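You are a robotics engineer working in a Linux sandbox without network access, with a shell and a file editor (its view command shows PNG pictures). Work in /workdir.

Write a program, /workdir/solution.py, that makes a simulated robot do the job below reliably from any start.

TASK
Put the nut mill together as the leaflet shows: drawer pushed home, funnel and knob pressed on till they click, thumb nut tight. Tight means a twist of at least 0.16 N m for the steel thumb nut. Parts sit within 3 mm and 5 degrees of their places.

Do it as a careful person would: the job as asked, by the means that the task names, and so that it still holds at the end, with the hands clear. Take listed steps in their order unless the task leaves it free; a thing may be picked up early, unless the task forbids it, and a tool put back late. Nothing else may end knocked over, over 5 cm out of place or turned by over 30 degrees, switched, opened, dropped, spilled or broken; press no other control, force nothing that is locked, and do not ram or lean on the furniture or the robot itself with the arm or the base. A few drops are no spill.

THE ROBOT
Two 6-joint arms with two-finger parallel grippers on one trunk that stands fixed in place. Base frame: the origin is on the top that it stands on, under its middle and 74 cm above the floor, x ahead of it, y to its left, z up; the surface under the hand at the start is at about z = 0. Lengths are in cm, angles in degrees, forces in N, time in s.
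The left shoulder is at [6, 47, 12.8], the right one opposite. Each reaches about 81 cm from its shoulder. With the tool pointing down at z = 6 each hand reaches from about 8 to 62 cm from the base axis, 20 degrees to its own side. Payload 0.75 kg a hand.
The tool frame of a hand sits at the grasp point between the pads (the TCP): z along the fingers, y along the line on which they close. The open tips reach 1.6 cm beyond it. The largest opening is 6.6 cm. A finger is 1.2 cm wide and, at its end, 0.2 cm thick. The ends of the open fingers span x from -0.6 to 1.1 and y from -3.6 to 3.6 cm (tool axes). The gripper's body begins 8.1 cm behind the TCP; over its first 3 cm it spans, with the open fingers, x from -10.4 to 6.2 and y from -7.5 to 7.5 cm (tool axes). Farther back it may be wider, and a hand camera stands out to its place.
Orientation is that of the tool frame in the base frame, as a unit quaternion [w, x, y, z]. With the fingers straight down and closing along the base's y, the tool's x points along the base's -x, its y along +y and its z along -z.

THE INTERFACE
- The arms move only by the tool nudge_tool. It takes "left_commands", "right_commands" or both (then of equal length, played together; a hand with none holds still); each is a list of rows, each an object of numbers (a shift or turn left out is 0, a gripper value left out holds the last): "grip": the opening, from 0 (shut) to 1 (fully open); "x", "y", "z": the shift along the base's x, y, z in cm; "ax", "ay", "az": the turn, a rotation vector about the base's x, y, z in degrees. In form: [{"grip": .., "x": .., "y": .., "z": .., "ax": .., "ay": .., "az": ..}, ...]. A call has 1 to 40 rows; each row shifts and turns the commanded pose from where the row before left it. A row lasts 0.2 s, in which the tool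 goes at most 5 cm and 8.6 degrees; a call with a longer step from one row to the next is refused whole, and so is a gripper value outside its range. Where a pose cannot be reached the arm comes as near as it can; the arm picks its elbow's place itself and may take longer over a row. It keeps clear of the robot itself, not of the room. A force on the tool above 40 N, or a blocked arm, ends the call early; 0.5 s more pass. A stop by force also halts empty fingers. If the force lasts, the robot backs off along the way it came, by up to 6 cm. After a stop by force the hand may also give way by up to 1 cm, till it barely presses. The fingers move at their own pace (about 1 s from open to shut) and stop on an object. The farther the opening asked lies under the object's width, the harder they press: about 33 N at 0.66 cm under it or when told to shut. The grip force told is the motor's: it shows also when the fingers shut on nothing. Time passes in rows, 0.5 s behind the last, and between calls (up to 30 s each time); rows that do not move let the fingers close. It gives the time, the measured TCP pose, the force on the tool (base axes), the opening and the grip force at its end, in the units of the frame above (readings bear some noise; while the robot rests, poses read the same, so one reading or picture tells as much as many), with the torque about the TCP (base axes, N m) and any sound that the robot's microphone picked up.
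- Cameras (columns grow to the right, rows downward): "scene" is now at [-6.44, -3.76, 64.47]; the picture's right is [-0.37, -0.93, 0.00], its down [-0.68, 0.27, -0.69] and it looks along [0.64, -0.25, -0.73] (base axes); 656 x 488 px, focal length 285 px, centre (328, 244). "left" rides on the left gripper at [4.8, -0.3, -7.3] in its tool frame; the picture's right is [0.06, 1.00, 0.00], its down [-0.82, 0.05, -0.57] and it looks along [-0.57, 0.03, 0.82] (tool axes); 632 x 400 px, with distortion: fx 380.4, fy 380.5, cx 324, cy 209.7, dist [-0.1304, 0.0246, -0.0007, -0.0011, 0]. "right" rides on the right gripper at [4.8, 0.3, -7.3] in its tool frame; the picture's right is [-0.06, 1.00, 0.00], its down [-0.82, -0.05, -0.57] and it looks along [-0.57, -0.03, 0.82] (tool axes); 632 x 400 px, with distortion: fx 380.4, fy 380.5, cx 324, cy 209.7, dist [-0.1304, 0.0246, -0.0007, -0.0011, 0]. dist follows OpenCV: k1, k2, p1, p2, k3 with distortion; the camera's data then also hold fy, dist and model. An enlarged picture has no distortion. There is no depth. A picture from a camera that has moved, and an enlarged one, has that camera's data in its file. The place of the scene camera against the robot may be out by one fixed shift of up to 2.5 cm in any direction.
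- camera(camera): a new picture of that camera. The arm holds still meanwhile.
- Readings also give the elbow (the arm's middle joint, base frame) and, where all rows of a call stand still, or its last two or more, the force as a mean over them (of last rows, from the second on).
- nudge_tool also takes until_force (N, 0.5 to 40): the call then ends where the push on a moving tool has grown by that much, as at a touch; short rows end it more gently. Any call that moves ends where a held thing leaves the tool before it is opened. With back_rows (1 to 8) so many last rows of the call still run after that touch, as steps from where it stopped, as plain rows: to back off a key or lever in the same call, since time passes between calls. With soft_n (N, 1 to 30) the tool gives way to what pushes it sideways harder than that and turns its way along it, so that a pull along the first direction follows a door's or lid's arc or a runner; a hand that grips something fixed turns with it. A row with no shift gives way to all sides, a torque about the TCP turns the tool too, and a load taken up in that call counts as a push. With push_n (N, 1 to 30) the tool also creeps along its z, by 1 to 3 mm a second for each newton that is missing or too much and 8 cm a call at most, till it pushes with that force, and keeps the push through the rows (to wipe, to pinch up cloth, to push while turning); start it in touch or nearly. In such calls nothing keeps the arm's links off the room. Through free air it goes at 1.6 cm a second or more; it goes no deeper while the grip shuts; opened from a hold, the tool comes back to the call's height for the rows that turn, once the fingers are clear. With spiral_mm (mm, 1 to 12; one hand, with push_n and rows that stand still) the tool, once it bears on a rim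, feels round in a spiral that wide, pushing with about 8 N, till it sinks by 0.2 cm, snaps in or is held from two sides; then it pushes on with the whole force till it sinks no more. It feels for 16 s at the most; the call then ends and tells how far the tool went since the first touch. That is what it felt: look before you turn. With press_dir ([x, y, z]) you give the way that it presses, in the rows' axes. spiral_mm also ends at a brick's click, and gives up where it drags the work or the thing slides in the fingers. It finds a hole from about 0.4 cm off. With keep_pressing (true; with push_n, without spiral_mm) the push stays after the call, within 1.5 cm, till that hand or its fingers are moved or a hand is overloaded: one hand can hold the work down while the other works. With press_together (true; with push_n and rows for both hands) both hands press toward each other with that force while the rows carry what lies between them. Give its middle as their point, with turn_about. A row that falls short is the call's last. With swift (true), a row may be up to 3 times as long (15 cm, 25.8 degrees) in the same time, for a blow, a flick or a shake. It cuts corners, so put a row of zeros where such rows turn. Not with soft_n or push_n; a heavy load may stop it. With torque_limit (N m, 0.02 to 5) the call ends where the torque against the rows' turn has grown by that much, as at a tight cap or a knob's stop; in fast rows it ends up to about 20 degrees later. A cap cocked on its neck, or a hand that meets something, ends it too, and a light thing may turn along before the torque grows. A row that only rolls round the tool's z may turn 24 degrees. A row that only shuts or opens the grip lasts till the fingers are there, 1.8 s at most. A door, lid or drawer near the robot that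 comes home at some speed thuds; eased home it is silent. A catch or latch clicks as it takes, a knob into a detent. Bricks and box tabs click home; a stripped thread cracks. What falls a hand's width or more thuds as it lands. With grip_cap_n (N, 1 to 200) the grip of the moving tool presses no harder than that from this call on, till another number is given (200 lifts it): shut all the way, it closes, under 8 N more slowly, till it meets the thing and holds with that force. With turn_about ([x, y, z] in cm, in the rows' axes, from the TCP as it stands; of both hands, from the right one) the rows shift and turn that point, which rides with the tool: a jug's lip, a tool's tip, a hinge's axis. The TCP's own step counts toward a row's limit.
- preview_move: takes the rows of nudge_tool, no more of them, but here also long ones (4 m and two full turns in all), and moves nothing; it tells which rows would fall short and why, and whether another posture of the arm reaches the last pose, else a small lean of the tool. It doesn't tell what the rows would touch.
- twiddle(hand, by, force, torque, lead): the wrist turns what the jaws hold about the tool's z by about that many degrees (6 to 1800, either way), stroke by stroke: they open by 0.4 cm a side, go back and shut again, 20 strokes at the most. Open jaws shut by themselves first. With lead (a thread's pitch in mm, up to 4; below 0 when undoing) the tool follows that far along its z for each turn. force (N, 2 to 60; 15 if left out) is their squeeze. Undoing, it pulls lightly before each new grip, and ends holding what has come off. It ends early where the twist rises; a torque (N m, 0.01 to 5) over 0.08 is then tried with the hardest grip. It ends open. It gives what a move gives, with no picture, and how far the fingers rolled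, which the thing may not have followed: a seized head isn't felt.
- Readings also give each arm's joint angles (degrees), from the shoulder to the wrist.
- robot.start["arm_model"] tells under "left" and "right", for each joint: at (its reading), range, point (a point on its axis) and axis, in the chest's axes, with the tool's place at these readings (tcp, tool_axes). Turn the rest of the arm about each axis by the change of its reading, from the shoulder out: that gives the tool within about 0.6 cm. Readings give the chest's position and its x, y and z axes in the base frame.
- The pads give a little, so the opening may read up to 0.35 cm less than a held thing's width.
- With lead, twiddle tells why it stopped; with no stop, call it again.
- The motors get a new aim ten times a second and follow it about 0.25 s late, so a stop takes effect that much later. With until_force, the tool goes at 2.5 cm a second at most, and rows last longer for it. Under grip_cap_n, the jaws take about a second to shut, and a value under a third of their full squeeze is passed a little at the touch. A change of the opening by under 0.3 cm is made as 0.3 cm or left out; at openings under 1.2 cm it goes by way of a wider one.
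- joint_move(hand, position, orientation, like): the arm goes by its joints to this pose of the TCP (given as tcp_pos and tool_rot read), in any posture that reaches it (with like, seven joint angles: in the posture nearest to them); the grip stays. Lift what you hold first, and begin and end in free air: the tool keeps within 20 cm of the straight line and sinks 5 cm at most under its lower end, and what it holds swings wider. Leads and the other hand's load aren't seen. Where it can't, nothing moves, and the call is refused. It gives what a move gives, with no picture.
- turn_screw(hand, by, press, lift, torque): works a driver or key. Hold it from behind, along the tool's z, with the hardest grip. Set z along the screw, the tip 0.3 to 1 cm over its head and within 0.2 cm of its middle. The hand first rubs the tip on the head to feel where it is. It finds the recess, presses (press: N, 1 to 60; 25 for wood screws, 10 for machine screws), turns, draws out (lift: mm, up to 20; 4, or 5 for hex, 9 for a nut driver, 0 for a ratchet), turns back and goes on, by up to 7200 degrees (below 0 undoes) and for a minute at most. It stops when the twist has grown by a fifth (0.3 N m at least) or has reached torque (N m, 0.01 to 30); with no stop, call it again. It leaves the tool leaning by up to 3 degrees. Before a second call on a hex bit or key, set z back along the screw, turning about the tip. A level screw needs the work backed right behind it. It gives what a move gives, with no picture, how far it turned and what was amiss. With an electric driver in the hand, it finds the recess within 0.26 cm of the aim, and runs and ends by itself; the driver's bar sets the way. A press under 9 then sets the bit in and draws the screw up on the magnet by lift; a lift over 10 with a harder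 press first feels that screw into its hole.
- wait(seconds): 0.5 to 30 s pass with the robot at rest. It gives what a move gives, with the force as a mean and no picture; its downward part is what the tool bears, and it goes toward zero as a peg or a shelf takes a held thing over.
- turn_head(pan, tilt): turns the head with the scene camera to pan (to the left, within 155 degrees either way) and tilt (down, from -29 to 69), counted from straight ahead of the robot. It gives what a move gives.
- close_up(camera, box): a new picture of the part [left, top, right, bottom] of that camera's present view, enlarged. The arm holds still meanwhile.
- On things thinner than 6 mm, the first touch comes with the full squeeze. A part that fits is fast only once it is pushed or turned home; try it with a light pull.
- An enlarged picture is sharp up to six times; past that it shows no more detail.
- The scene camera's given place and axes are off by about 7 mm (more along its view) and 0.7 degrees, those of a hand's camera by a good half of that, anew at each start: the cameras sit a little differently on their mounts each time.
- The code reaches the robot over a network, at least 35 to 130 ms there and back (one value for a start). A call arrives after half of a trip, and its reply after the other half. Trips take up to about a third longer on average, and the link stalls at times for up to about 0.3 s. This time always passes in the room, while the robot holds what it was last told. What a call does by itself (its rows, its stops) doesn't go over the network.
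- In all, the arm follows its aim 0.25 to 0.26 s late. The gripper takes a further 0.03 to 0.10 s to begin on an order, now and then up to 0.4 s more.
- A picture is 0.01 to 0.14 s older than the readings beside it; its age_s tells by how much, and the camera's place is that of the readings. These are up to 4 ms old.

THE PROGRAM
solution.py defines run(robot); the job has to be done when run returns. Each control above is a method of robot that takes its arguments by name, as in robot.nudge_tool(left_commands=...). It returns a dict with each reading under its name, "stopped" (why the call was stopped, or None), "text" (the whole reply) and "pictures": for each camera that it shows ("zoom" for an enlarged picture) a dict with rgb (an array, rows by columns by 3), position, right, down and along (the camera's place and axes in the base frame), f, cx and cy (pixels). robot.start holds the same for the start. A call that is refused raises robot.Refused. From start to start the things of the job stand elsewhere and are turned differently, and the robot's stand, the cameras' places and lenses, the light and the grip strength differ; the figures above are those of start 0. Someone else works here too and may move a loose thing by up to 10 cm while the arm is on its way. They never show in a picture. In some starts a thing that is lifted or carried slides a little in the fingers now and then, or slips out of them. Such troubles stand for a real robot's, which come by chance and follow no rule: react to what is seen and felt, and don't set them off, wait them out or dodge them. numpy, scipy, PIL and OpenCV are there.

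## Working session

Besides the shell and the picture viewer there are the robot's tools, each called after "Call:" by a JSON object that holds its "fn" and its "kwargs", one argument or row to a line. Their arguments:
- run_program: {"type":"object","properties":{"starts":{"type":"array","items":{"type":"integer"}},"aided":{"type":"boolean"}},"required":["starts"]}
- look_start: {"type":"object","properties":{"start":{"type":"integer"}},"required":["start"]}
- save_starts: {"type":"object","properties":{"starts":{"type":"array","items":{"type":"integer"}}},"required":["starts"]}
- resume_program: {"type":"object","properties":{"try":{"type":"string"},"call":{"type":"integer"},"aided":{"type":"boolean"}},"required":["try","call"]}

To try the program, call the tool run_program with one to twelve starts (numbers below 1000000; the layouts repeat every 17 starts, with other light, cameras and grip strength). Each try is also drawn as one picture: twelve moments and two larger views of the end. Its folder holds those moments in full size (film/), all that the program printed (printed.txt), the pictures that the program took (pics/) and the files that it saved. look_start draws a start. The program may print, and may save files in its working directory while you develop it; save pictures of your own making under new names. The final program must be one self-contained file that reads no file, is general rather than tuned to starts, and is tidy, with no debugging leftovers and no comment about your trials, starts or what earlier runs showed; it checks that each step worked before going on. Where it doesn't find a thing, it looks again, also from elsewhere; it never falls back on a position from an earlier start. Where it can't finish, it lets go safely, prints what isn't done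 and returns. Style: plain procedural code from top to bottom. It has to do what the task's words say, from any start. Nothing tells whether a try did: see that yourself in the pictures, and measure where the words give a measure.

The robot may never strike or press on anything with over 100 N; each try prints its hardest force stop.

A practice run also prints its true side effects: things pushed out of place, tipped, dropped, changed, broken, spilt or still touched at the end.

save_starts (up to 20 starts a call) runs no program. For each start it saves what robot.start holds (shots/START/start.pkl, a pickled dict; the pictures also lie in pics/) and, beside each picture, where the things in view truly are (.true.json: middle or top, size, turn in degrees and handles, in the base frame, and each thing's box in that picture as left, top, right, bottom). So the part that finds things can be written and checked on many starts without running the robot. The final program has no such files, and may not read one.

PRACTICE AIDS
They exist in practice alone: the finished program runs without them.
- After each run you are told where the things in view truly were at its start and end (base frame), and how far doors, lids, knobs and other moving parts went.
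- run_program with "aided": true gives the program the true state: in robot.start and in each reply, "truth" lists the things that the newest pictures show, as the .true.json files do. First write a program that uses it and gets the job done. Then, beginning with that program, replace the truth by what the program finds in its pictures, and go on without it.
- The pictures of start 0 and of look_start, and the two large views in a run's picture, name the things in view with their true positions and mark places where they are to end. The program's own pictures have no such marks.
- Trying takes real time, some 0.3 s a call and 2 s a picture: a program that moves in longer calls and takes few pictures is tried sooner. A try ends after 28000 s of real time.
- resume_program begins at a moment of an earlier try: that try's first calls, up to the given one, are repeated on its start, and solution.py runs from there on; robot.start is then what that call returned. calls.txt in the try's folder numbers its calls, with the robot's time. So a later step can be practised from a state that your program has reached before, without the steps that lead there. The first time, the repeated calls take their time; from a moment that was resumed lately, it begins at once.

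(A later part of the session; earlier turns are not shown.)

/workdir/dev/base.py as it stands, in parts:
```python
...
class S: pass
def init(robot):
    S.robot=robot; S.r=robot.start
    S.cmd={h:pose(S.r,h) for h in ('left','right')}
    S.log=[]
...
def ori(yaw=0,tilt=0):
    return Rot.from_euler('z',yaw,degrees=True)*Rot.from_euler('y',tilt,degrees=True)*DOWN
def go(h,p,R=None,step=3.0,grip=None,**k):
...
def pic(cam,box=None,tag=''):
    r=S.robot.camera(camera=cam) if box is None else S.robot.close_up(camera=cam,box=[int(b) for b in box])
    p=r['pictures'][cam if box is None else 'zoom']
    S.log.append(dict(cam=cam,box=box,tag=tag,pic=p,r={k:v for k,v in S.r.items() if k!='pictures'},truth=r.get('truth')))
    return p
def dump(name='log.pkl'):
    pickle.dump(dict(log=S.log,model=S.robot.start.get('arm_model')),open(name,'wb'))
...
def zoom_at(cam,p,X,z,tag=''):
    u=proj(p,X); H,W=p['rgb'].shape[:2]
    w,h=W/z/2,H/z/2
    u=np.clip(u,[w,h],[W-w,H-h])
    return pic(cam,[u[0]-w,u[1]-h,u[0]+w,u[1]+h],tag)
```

View /workdir/pics/a.png

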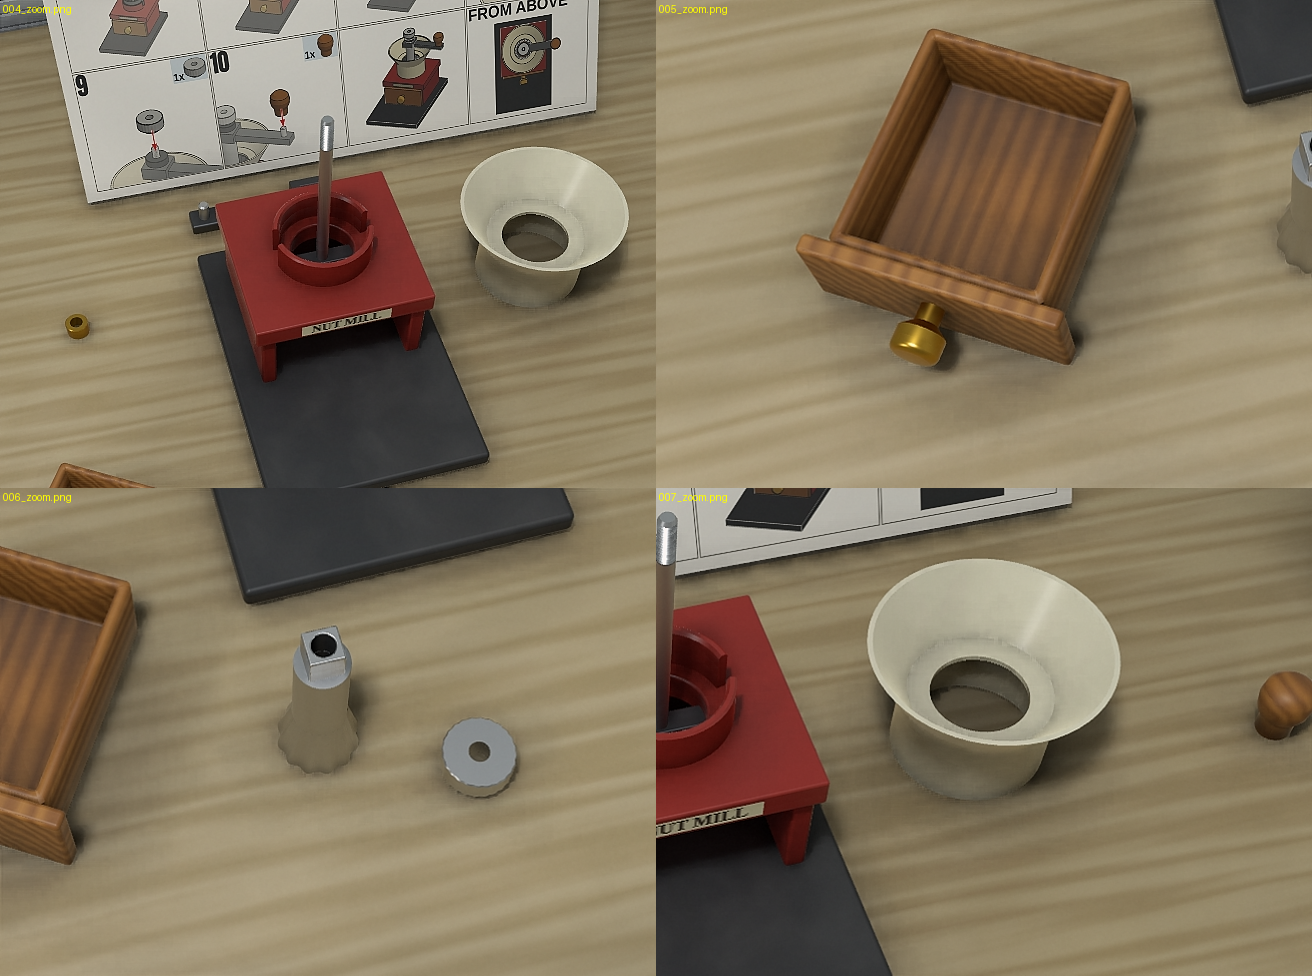

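View /workdir/pics/b.png

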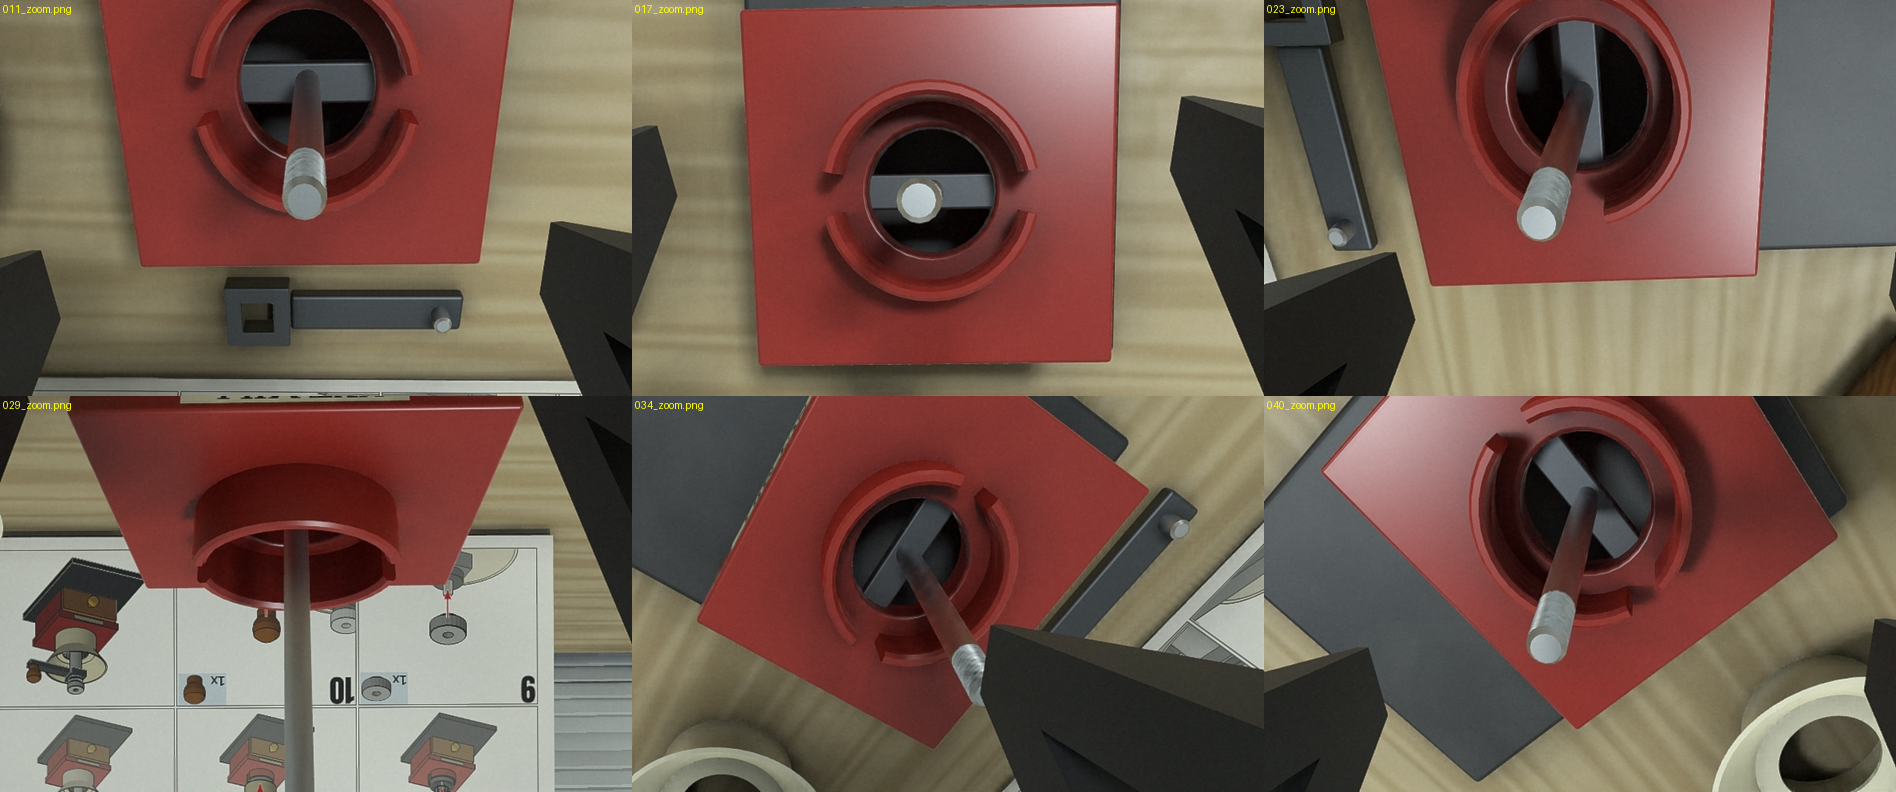

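```bash
cd /workdir; cat > dev/e2.py <<'EOF'
def look_at(h,X,dist,yaw,tilt):
    R=ori(yaw,tilt)
    cam=np.array([4.8,0,-7.3]); ax=np.array([-.57,0,.82])
    return np.array(X)-R.apply(cam+ax*dist),R
def run(robot):
    init(robot)
    go('right',[30,-45,30],ori(0)); go('left',[30,40,30],ori(0))
    robot.turn_head(pan=-15,tilt=60)
    p=pic('scene')
    T=dict(body=(33.6,-17.5,6),drawer=(28.9,3.1,2.3),ring=(47.5,10.5,1.5),bush=(32.3,13.6,.5),cone=(37.2,14.9,4.3),crank=(25.3,-36.6,1.1),washer=(43.5,-4.6,.4),funnel=(40.2,-34.2,3.2),knob=(39.2,-48.7,1.6),nut=(19.1,-26.2,.8))
    for n in T:
        zoom_at('scene',p,T[n],6 if n!='body' else 3.2,n)
    Z=dict(drawer=(24,1.3),ring=(17,2.5),bush=(20,6),cone=(20,2.5),crank=(19,1.8),washer=(22,6),funnel=(24,1.5),knob=(16,4),nut=(19,5))
    for h,names in (('left',('drawer','ring','bush','cone')),('right',('crank','washer','funnel','knob','nut'))):
        sh=np.array([6,47 if h=='left' else -47])
        for n in names:
            d=np.array(T[n][:2])-sh; y0=np.degrees(np.arctan2(d[1],d[0]))
            for yaw,tilt in ((0,15),(0,-30),(70,0),(-70,0)):
                P,R=look_at(h,T[n],Z[n][0]+(4 if tilt<0 else 0),y0+yaw,tilt)
                pts=np.array([P+R.apply(v) for v in ([0,0,1.6],[0,0,0],[0,0,-4],[0,7,-8],[0,-7,-8],[0,0,-8],[6,0,-8],[-6,0,-8])])
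                dd=np.linalg.norm(pts[:,:2]-[37.5,-17.8],axis=1)
                if ((dd<6)&(pts[:,2]<21)).any() or ((dd<11)&(pts[:,2]<12)).any(): print('skip',n,yaw,tilt); continue
                go(h,[*S.cmd[h][0][:2],25]); go(h,[*P[:2],25],R); go(h,P,R)
                p=pic(h,tag=n); zoom_at(h,p,T[n],Z[n][1]*0.8,n)
        go(h,[*S.cmd[h][0][:2],26]); go(h,[30,40 if h=='left' else -45,28],ori(0))
    dump()
EOF
cat dev/base.py dev/e2.py > solution.py
```

```text
(no output)
```

Call:
{"fn": "run_program", "kwargs": {
  "starts": [0],
  "aided": true
}}

```text
start 0: the program ran to its end; ended at 209 s after 183 calls; force stops 0; side effects: none; picture: runs/005_start0/film.png
truly, at the start (base frame, cm): red mill body middle [33.6, -17.5, 9.2], turned -94.0 degrees; wooden mill drawer middle [28.9, 3.1, 2.3], turned -100.0 degrees; toothed ring middle [47.5, 10.5, 1.5], turned -2.0 degrees; brass bush middle [32.3, 13.6, 0.5], turned -131.0 degrees; grinding cone middle [37.2, 14.9, 4.3], turned -84.0 degrees; iron crank middle [25.3, -36.6, 1.1], turned -56.0 degrees; black washer middle [43.5, -4.6, 0.4], turned -29.0 degrees; cream feed funnel middle [40.2, -34.2, 3.2], turned 100.0 degrees; wooden crank knob middle [39.2, -48.7, 1.6], turned 163.0 degrees; steel thumb nut middle [19.1, -26.2, 0.8], turned -89.0 degrees; green hopper lid middle [29.5, 23.0, 1.6], turned 90.0 degrees; leaflet middle [61.5, -15.9, 13.3], turned -89.0 degrees; hopper middle [44.5, 33.0, 3.9], turned 90.0 degrees; green portion slide middle [29.5, 35.3, 1.6], turned 0.0 degrees; steel spout middle [38.7, 42.7, 2.0], turned 90.0 degrees; long sleeve middle [46.0, 46.5, 5.6], turned 90.0 degrees
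truly, at the end (base frame, cm): red mill body middle [33.6, -17.5, 9.2], turned -94.0 degrees; wooden mill drawer middle [28.9, 3.1, 2.3], turned -100.0 degrees; toothed ring middle [47.5, 10.5, 1.5], turned -2.0 degrees; brass bush middle [32.3, 13.6, 0.5], turned -131.0 degrees; grinding cone middle [37.2, 15.0, 4.3], turned -84.0 degrees; iron crank middle [25.3, -36.6, 1.1], turned -56.0 degrees; black washer middle [43.5, -4.6, 0.4], turned -29.0 degrees; cream feed funnel middle [40.2, -34.2, 3.2], turned 100.0 degrees; wooden crank knob middle [39.2, -48.7, 1.6], turned 163.0 degrees; steel thumb nut middle [19.1, -26.2, 0.8], turned -89.0 degrees; green portion slide middle [29.5, 35.3, 1.6], turned 0.0 degrees; steel spout middle [38.7, 42.7, 2.0], turned 90.0 degrees; long sleeve middle [46.0, 46.5, 5.6], turned 90.0 degrees; hopper middle [44.5, 33.0, 3.9], turned 90.0 degrees; filler base middle [27.5, 55.5, 8.7], turned -90.0 degrees; green hopper lid middle [29.5, 23.0, 1.6], turned 90.0 degrees
STOP None ['left hand out of reach, approached as far as the arm can: row 5 (row 5: joint 5 at its end (1 is at the shoulder); short by 0.5 cm and 4.0 degrees)']
STOP None ['left hand out of reach, approached as far as the arm can: row 2 (row 2: joint 5 at its end (1 is at the shoulder); short by 0.6 cm and 0.0 degrees)']
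STOP None ['left hand out of reach, approached as far as the arm can: row 9 (row 9: the arm is stretched; short by 0.5 cm and 3.0 degrees)']
STOP None ['left hand out of reach, approached as far as the arm can: row 5 (row 5: the arm is stretched; short by 1.3 cm and 0.0 degrees)']
STOP None ['left hand out of reach, approached as far as the arm can: row 3 (row 3: the arm is stretched; short by 0.6 cm and 8.0 degrees)']
STOP None ['left hand out of reach, approached as far as the arm can: row 5 (row 5: the arm is stretched; short by 2.5 cm and 0.0 degrees)']
STOP stopped in row 5 (right hand): the arm was blocked (upper arm on something outside); the commanded pose is now the measured one []
STOP stopped in row 3 (right hand): the arm was blocked (upper arm on something outside); the commanded pose is now the measured one []
skip washer 0 15
skip washer 0 -30
skip washer 70 0
STOP None ['right hand out of reach, approached as far as the arm can: row 11 (row 11: the arm is stretched; short by 0.7 cm and 0.0 degrees)']
STOP None ['right hand out of reach, approached as far as the arm can: row 4 (row 4: the arm is stretched; short by 2.0 cm and 0.0 degrees)']
STOP stopped in row 4 (right hand): the arm was blocked (upper arm on something outside); the commanded pose is now the measured one []
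STOP stopped in row 2 (right hand): the arm was blocked (upper arm on something outside); the commanded pose is now the measured one []
```

View /workdir/runs/005_start0/film.png

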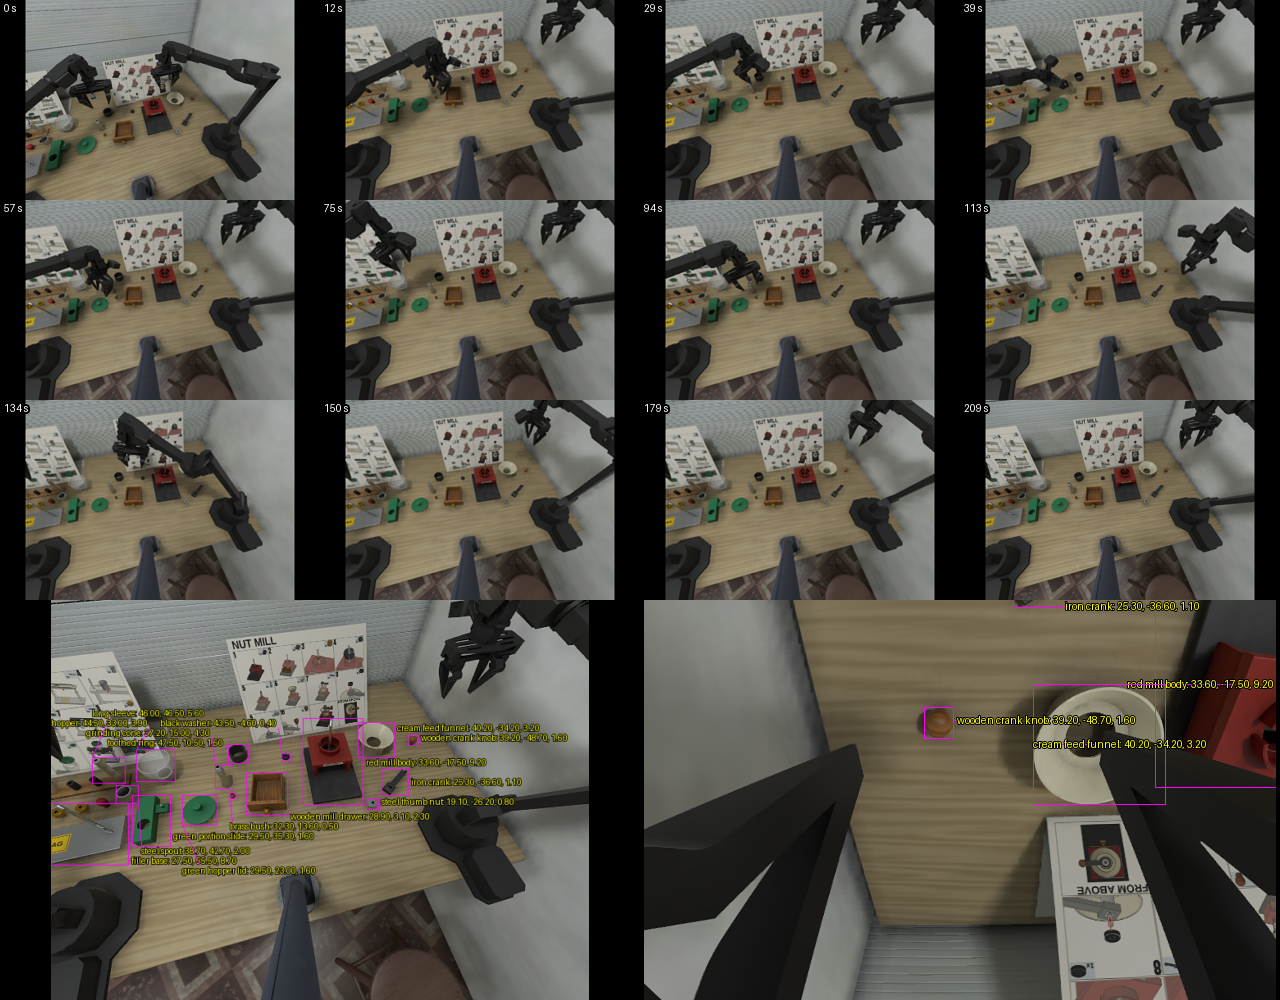

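```bash
cd /workdir; python3 -c "
import pickle
L=pickle.load(open('runs/005_start0/log.pkl','rb'))['log']
for i,e in enumerate(L):
    if e['cam']=='right' and e['box'] is None: print(i,e['tag'],e['r']['time'],e['r']['right_tcp_pos'],e['r']['right_joint angles'],e['r']['right_elbow'],e['r']['stopped'])
"
```

```text
43 crank 109.7 [21.97, -38.46, 11.22] [27.9, -19.2, 0.0, 133.8, 0.2, 79.6, 0.0] [2.3, -49.0, 43.12] None
45 crank 113.7 [18.81, -40.51, 23.4] [26.1, -43.7, 0.0, 124.6, 0.6, 95.7, -1.3] [-8.78, -54.21, 38.6] stopped in row 3 (right hand): the arm was blocked (upper arm on something outside); the commanded pose is now the measured one
47 crank 118.7 [26.26, -42.36, 10.14] [12.3, -23.0, 0.0, 137.9, 0.7, 65.7, -86.6] [-0.09, -48.29, 42.7] None
49 crank 126.5 [20.97, -32.64, 10.02] [44.3, -23.3, 0.0, 138.4, -0.6, 64.9, 86.0] [1.4, -51.5, 42.71] None
51 washer 132.6 [36.22, -2.08, 11.68] [56.1, 40.3, 0.0, 50.1, 0.0, 89.1, 77.8] [19.39, -27.12, 31.8] None
53 funnel 138.4 [34.99, -35.94, 18.17] [20.2, 1.8, 0.0, 98.2, 1.1, 95.7, -0.6] [12.51, -44.6, 42.61] None
55 funnel 143.0 [23.74, -40.38, 12.25] [18.2, -53.0, 0.0, 154.6, 2.8, 48.8, -4.2] [-13.4, -53.39, 35.59] None
57 funnel 148.5 [40.24, -43.06, 16.4] [6.4, -0.4, 0.0, 102.8, 0.2, 79.2, -84.2] [11.7, -46.4, 42.8] None
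59 funnel 155.5 [34.4, -27.45, 16.35] [34.4, -1.8, 0.0, 104.6, 0.2, 76.5, 83.6] [10.1, -44.21, 43.0] None
61 knob 160.9 [36.55, -48.59, 9.34] [-3.6, 6.0, 0.0, 110.6, 1.0, 78.8, -1.1] [15.0, -47.61, 42.0] None
63 knob 166.5 [28.87, -48.21, 7.21] [-4.6, -34.7, 0.0, 157.6, 3.9, 27.4, -4.8] [-6.1, -45.99, 40.89] None
65 knob 172.9 [37.54, -52.7, 8.23] [-10.5, 0.6, 0.0, 118.4, 0.5, 62.3, -77.8] [12.19, -48.1, 42.71] None
67 knob 180.6 [37.85, -44.55, 8.43] [4.3, -0.9, 0.0, 119.8, 0.3, 60.4, 76.9] [11.4, -46.62, 42.91] None
69 nut 188.0 [17.23, -29.34, 11.41] [56.8, -13.1, 0.0, 128.1, 0.8, 80.3, -1.3] [5.51, -47.79, 43.41] None
71 nut 191.8 [16.75, -31.6, 21.3] [55.8, -29.2, 0.0, 120.6, -0.6, 93.7, 0.8] [0.7, -54.79, 41.92] stopped in row 2 (right hand): the arm was blocked (upper arm on something outside); the commanded pose is now the measured one
73 nut 197.2 [22.28, -30.64, 10.16] [44.8, -17.3, 0.0, 133.2, 0.4, 66.1, -86.0] [3.7, -49.29, 43.19] None
75 nut 204.9 [12.73, -24.62, 10.39] [73.3, -19.4, 0.0, 134.5, 0.0, 63.3, 82.6] [4.71, -51.21, 43.1] None
```

```bash
cd /workdir
cat > dev/ml.py <<'EOF'
import sys,pickle
from PIL import Image, ImageDraw
# usage: ml.py log.pkl out cols scale idx...
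L=pickle.load(open(sys.argv[1],'rb'))['log']
out,cols,sc=sys.argv[2],int(sys.argv[3]),float(sys.argv[4]); ids=[int(a) for a in sys.argv[5:]]
ims=[Image.fromarray(L[i]['pic']['rgb']) for i in ids]
ims=[i.resize((int(i.width*sc),int(i.height*sc)),Image.LANCZOS) if sc!=1 else i for i in ims]
w=max(i.width for i in ims); h=max(i.height for i in ims)
W=Image.new('RGB',(w*cols,h*((len(ims)+cols-1)//cols)))
for k,i in enumerate(ims):
    ImageDraw.Draw(i).text((3,3),'%d %s'%(ids[k],L[ids[k]]['tag']),fill=(255,255,0))
    W.paste(i,((k%cols)*w,(k//cols)*h))
W.save(out)
EOF
python3 dev/ml.py runs/005_start0/log.pkl pics/a.png 4 0.75 12 14 16 18 20 22 24 26 28 30 32 34 36 38 40 42;python3 dev/ml.py runs/005_start0/log.pkl pics/b.png 4 0.75 44 48 50 52 54 56 58 60 62 64 66 68 70 74 76 72
```

```text
(no output)
```

View /workdir/pics/a.png

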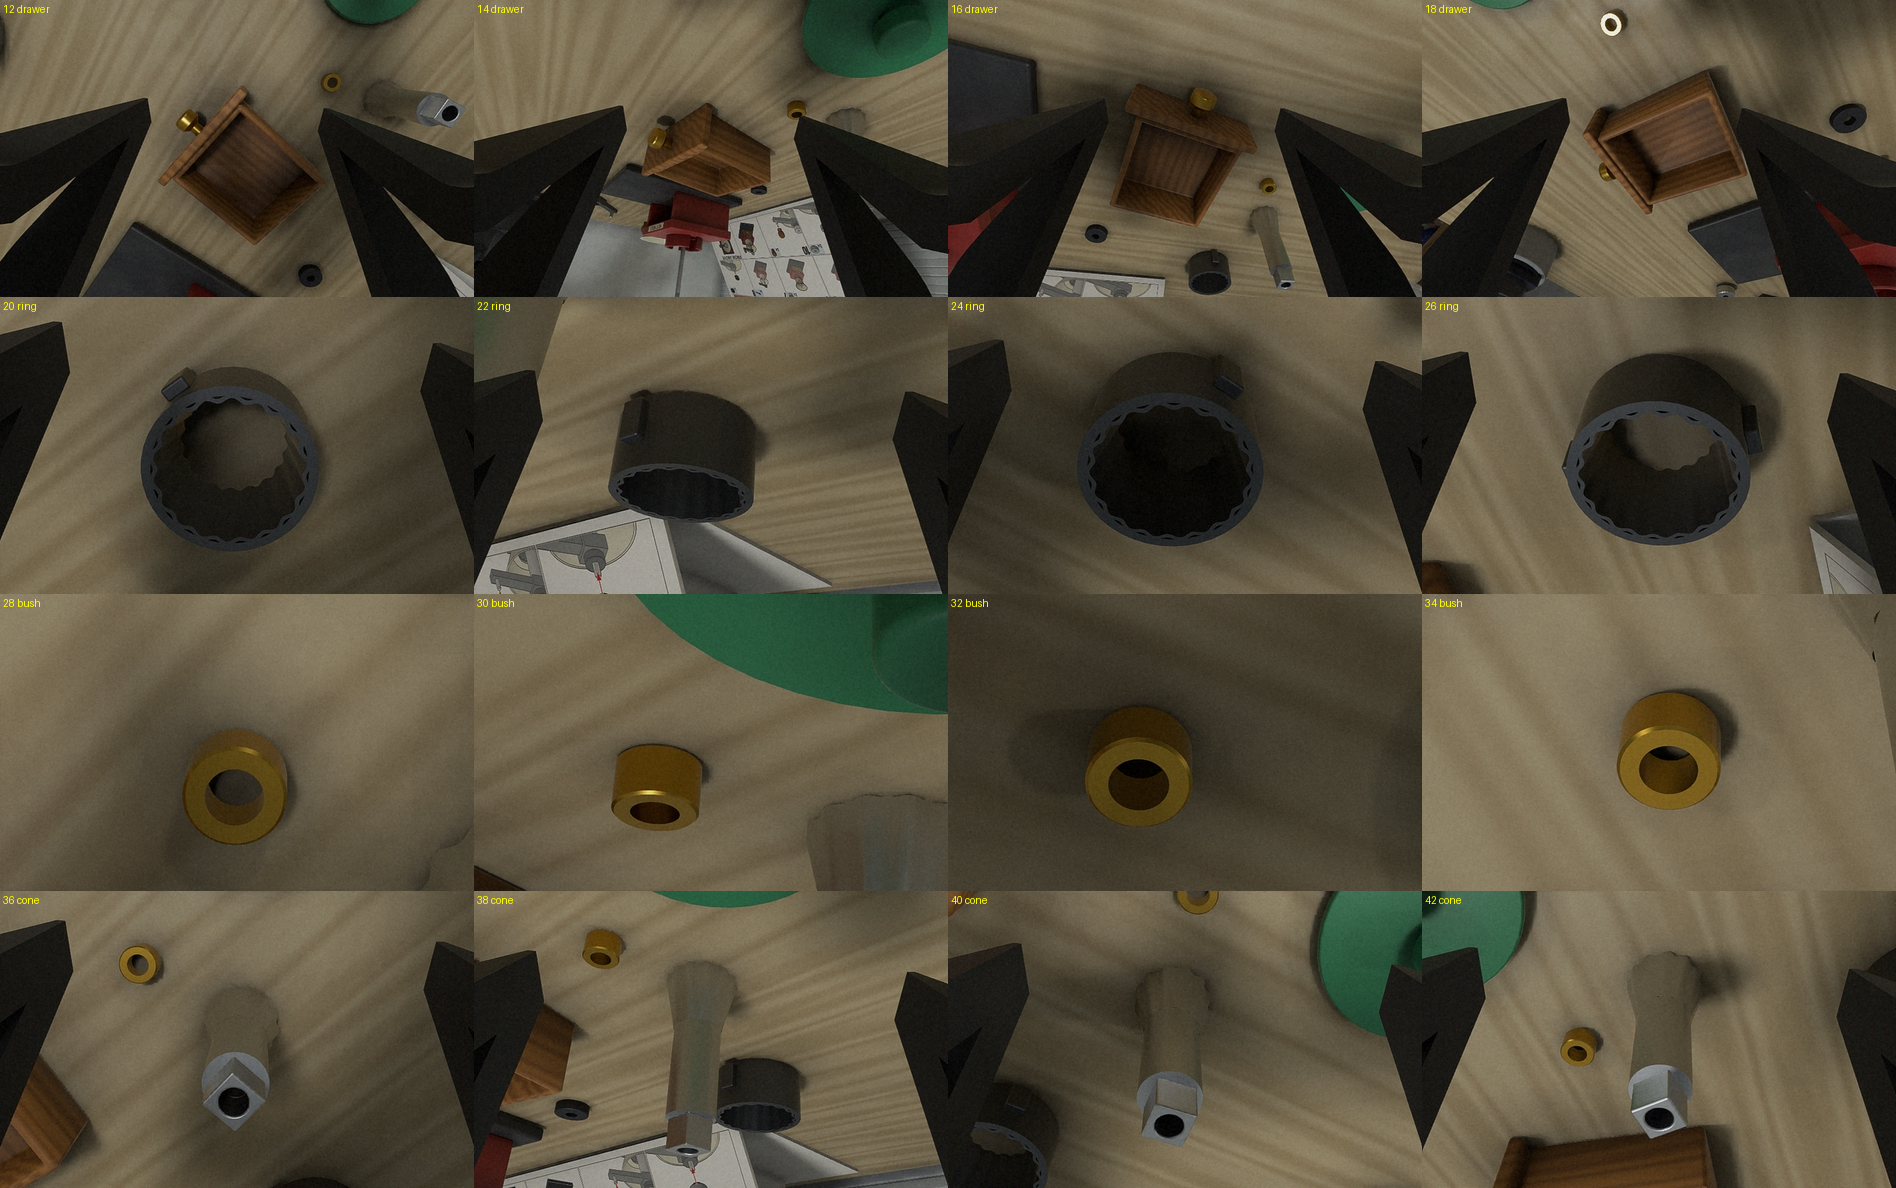

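View /workdir/pics/b.png

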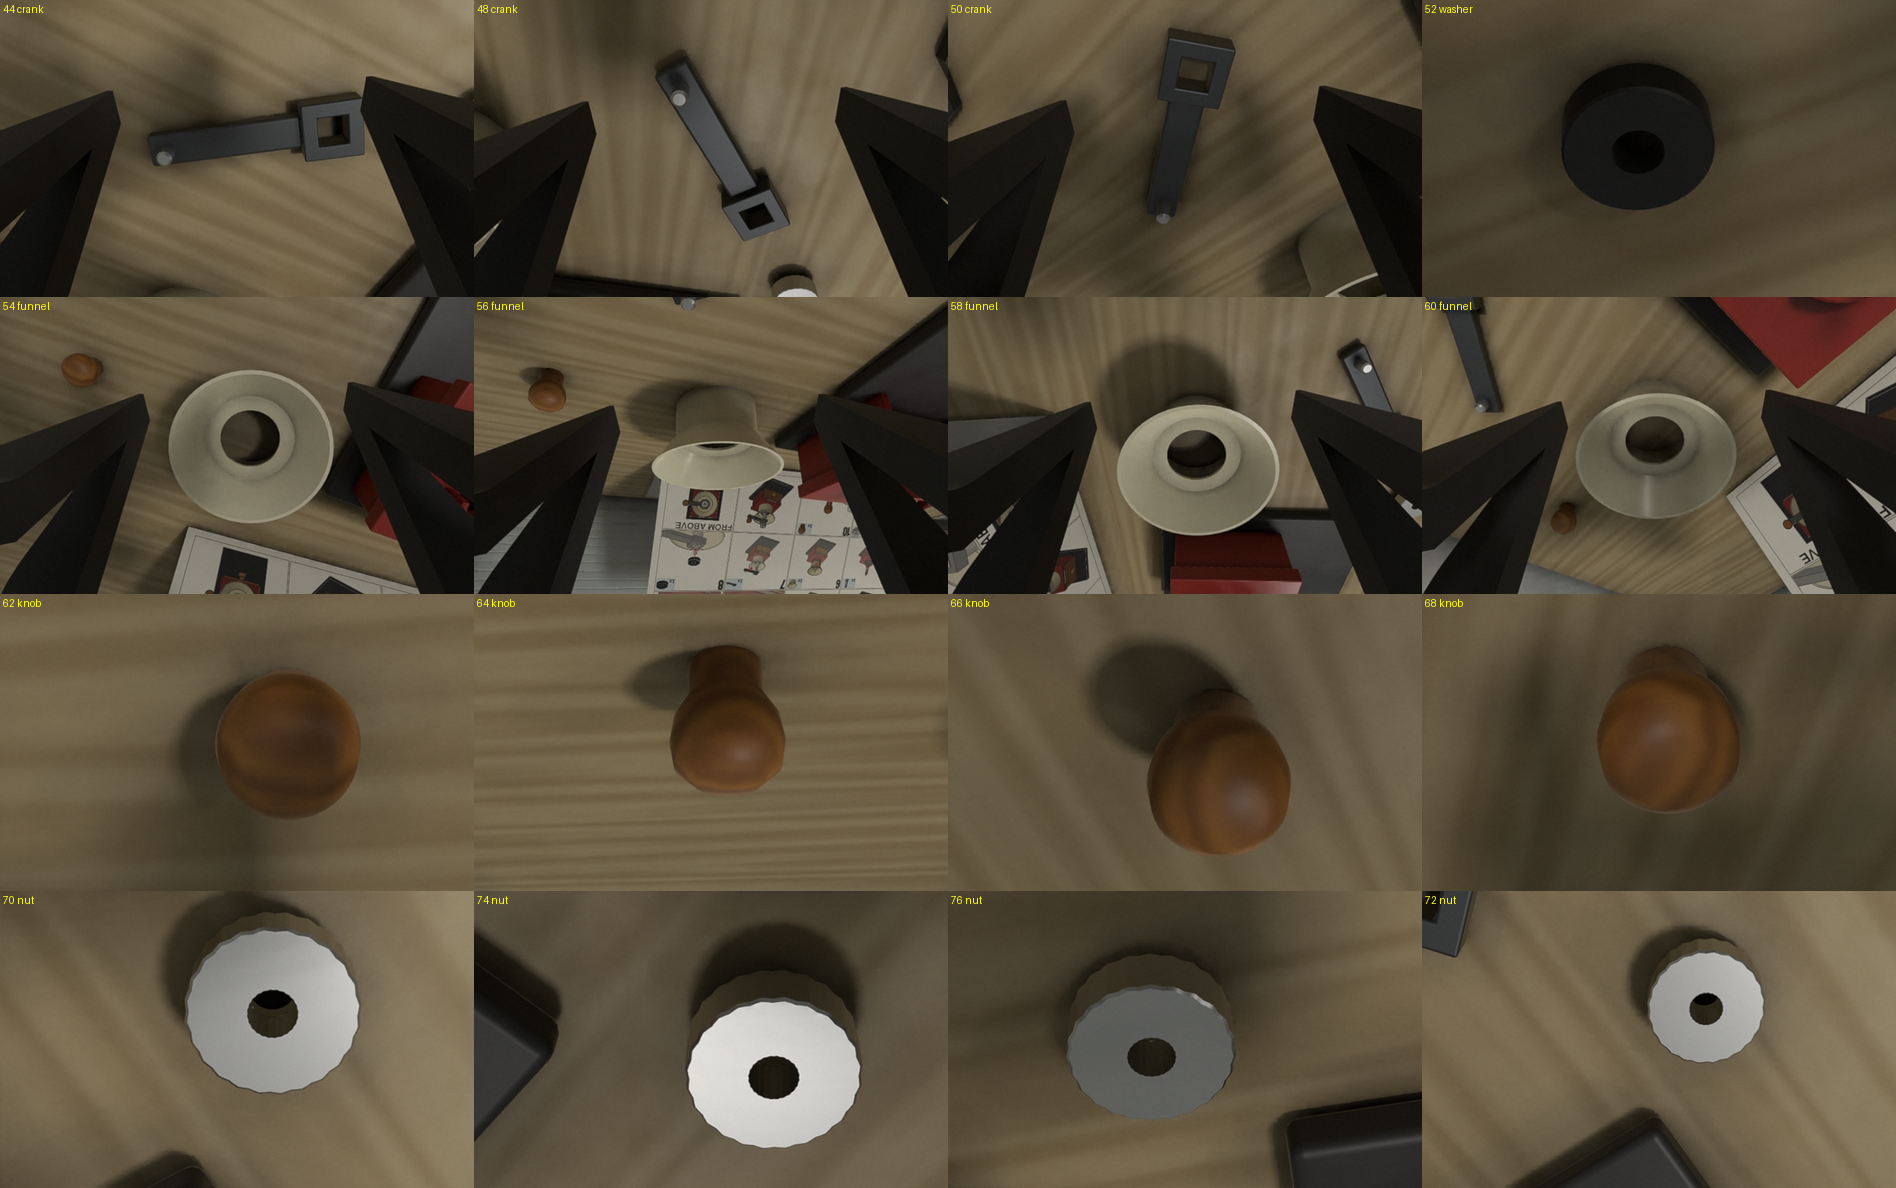

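```bash
cd /workdir; cat > dev/pts.py <<'EOF'
import numpy as np, pickle
from scipy.optimize import least_squares
from scipy.spatial.transform import Rotation as Rot
L=pickle.load(open('runs/004_start1/log.pkl','rb'))['log']
names='xb xf zb tx ty zt zu wx wo wi rc zc zbr'.split(); p0=[6.8,-15,1,6,6.5,7.5,6.3,5.3,5.9,5,3.3,9.5,7]
def pts(P):
    g=dict(zip(names,P)); xb,xf,zb,tx,ty,zt,zu,wx,wo,wi,rc,zc,zbr=P; xf=xb-21.8
    return {1:[((xb,7.5,zb),(199,256)),((xf,-7.5,zb),(489,454)),((xf,-7.5,0),(487,462)),((tx,ty,zt),(215,203)),((tx,-ty,zt),(383,172)),((-tx,-ty,zt),(435,295)),((-tx,ty,zt),(255,333)),((-tx,-ty,zu),(433,308)),((-wx,wo,zb),(263,381)),((-wx,wi,zb),(274,378)),((-wx,-wi,zb),(407,350)),((-wx,-wo,zb),(419,347)),((0,0,18.5),(327,119)),((0,0,zbr),(322,256))],
     8:[((-tx,-ty,zt),(741-632,10)),((-tx,ty,zt),(1118-632,4)),((tx,-ty,zt),(760-632,366)),((tx,ty,zt),(1111-632,361)),((0,0,18.5),(919-632,200))],
     14:[((tx,-ty,zt),(934-632,749-396)),((tx,ty,zt),(1149-632,490-396)),((-tx,-ty,zt),(697-632,621-396)),((0,0,zbr),(906-632,553-396))],
     16:[((-tx,ty,zt),(1322-1264,470-396)),((-tx,-ty,zt),(1578-1264,729-396)),((tx,-ty,zt),(1838-1264,537-396)),((0,0,18.5),(1547-1264,646-396)),((xf,-7.5,zb),(1478-1264,780-396)),((0,0,zbr),(1587-1264,493-396))],
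     6:[((tx,-ty,zt),(141,267)),((tx,ty,zt),(480,264)),((0,0,18.5),(305,199)),((0,0,zbr),(308,80))]}
ids=list(pts(p0))
def res(v):
    P=v[:len(p0)]; out=list((P-np.array(p0))*0.1); D=pts(P)
    for k,i in enumerate(ids):
        p=L[i]['pic']; e=v[len(p0)+6*k:][:6]
        R=Rot.from_rotvec(e[:3]).as_matrix()@np.c_[p['right'],p['down'],p['along']]
        for X,u in D[i]:
            c=R.T@(np.array(X)+[36.2,-17,0]-p['position']-e[3:])
            out+=list(c[:2]/c[2]*p['f']+[p['cx'],p['cy']]-u)
        out+=list(e*[5,5,5,.5,.5,.5])
    return np.array(out)
s=least_squares(res,np.r_[p0,np.zeros(6*len(ids))])
print(dict(zip(names,s.x.round(2)))); print(np.round(s.fun,1)); e=s.x[len(p0):].reshape(-1,6); print(np.degrees(e[:,:3]).round(2),e[:,3:].round(2))
EOF
python3 dev/pts.py
```

```text
{'xb': np.float64(6.9), 'xf': np.float64(-15.0), 'zb': np.float64(1.22), 'tx': np.float64(5.84), 'ty': np.float64(6.04), 'zt': np.float64(7.41), 'zu': np.float64(6.07), 'wx': np.float64(5.37), 'wo': np.float64(5.68), 'wi': np.float64(4.84), 'rc': np.float64(3.3), 'zc': np.float64(9.5), 'zbr': np.float64(6.4)}
[ 0.   0.   0.  -0.  -0.  -0.  -0.   0.  -0.  -0.   0.   0.  -0.1  0.3
 -0.1  0.2 -0.6 -0.7  0.7  1.1  0.  -0.6 -1.6  0.3  0.   1.   0.1  0.
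  0.  -0.7  0.2  0.1  0.6 -0.1 -0.4 -0.7  0.1 -0.3 -0.7  0.1  1.7  0.
 -0.   0.  -1.1 -0.3 -0.4 -0.4  1.1  0.6 -0.5 -0.3 -0.8 -0.2  0.3  0.2
 -0.1  0.1  0.   0.2  0.4 -0.1 -0.   0.2  0.1  0.1  0.4  0.2  0.3 -0.4
 -0.7  0.1  0.   0.3  0.1 -0.4  0.1 -0.7 -0.3 -0.6 -1.4  0.6 -1.1 -0.1
 -0.1 -0.1 -0.1  1.   2.9  0.   0.   0.3 -0.  -0.2  0.1 -0.5 -0.3  0.3
 -0.5 -0.   0.   0.2  0.7  0.   0.   0.3  0.4 -0.1 -0. ]
[[ 0.42 -0.41  0.4 ]
 [ 1.68  0.48  2.48]
 [ 0.68  0.26  2.88]
 [ 0.26  0.52  2.91]
 [ 0.39  0.39  2.93]] [[-2.25 -0.64 -0.72]
 [ 0.71 -0.16 -0.08]
 [ 0.29 -0.73  0.18]
 [-0.06 -0.43  0.14]
 [ 0.8  -0.15 -0.08]]
```

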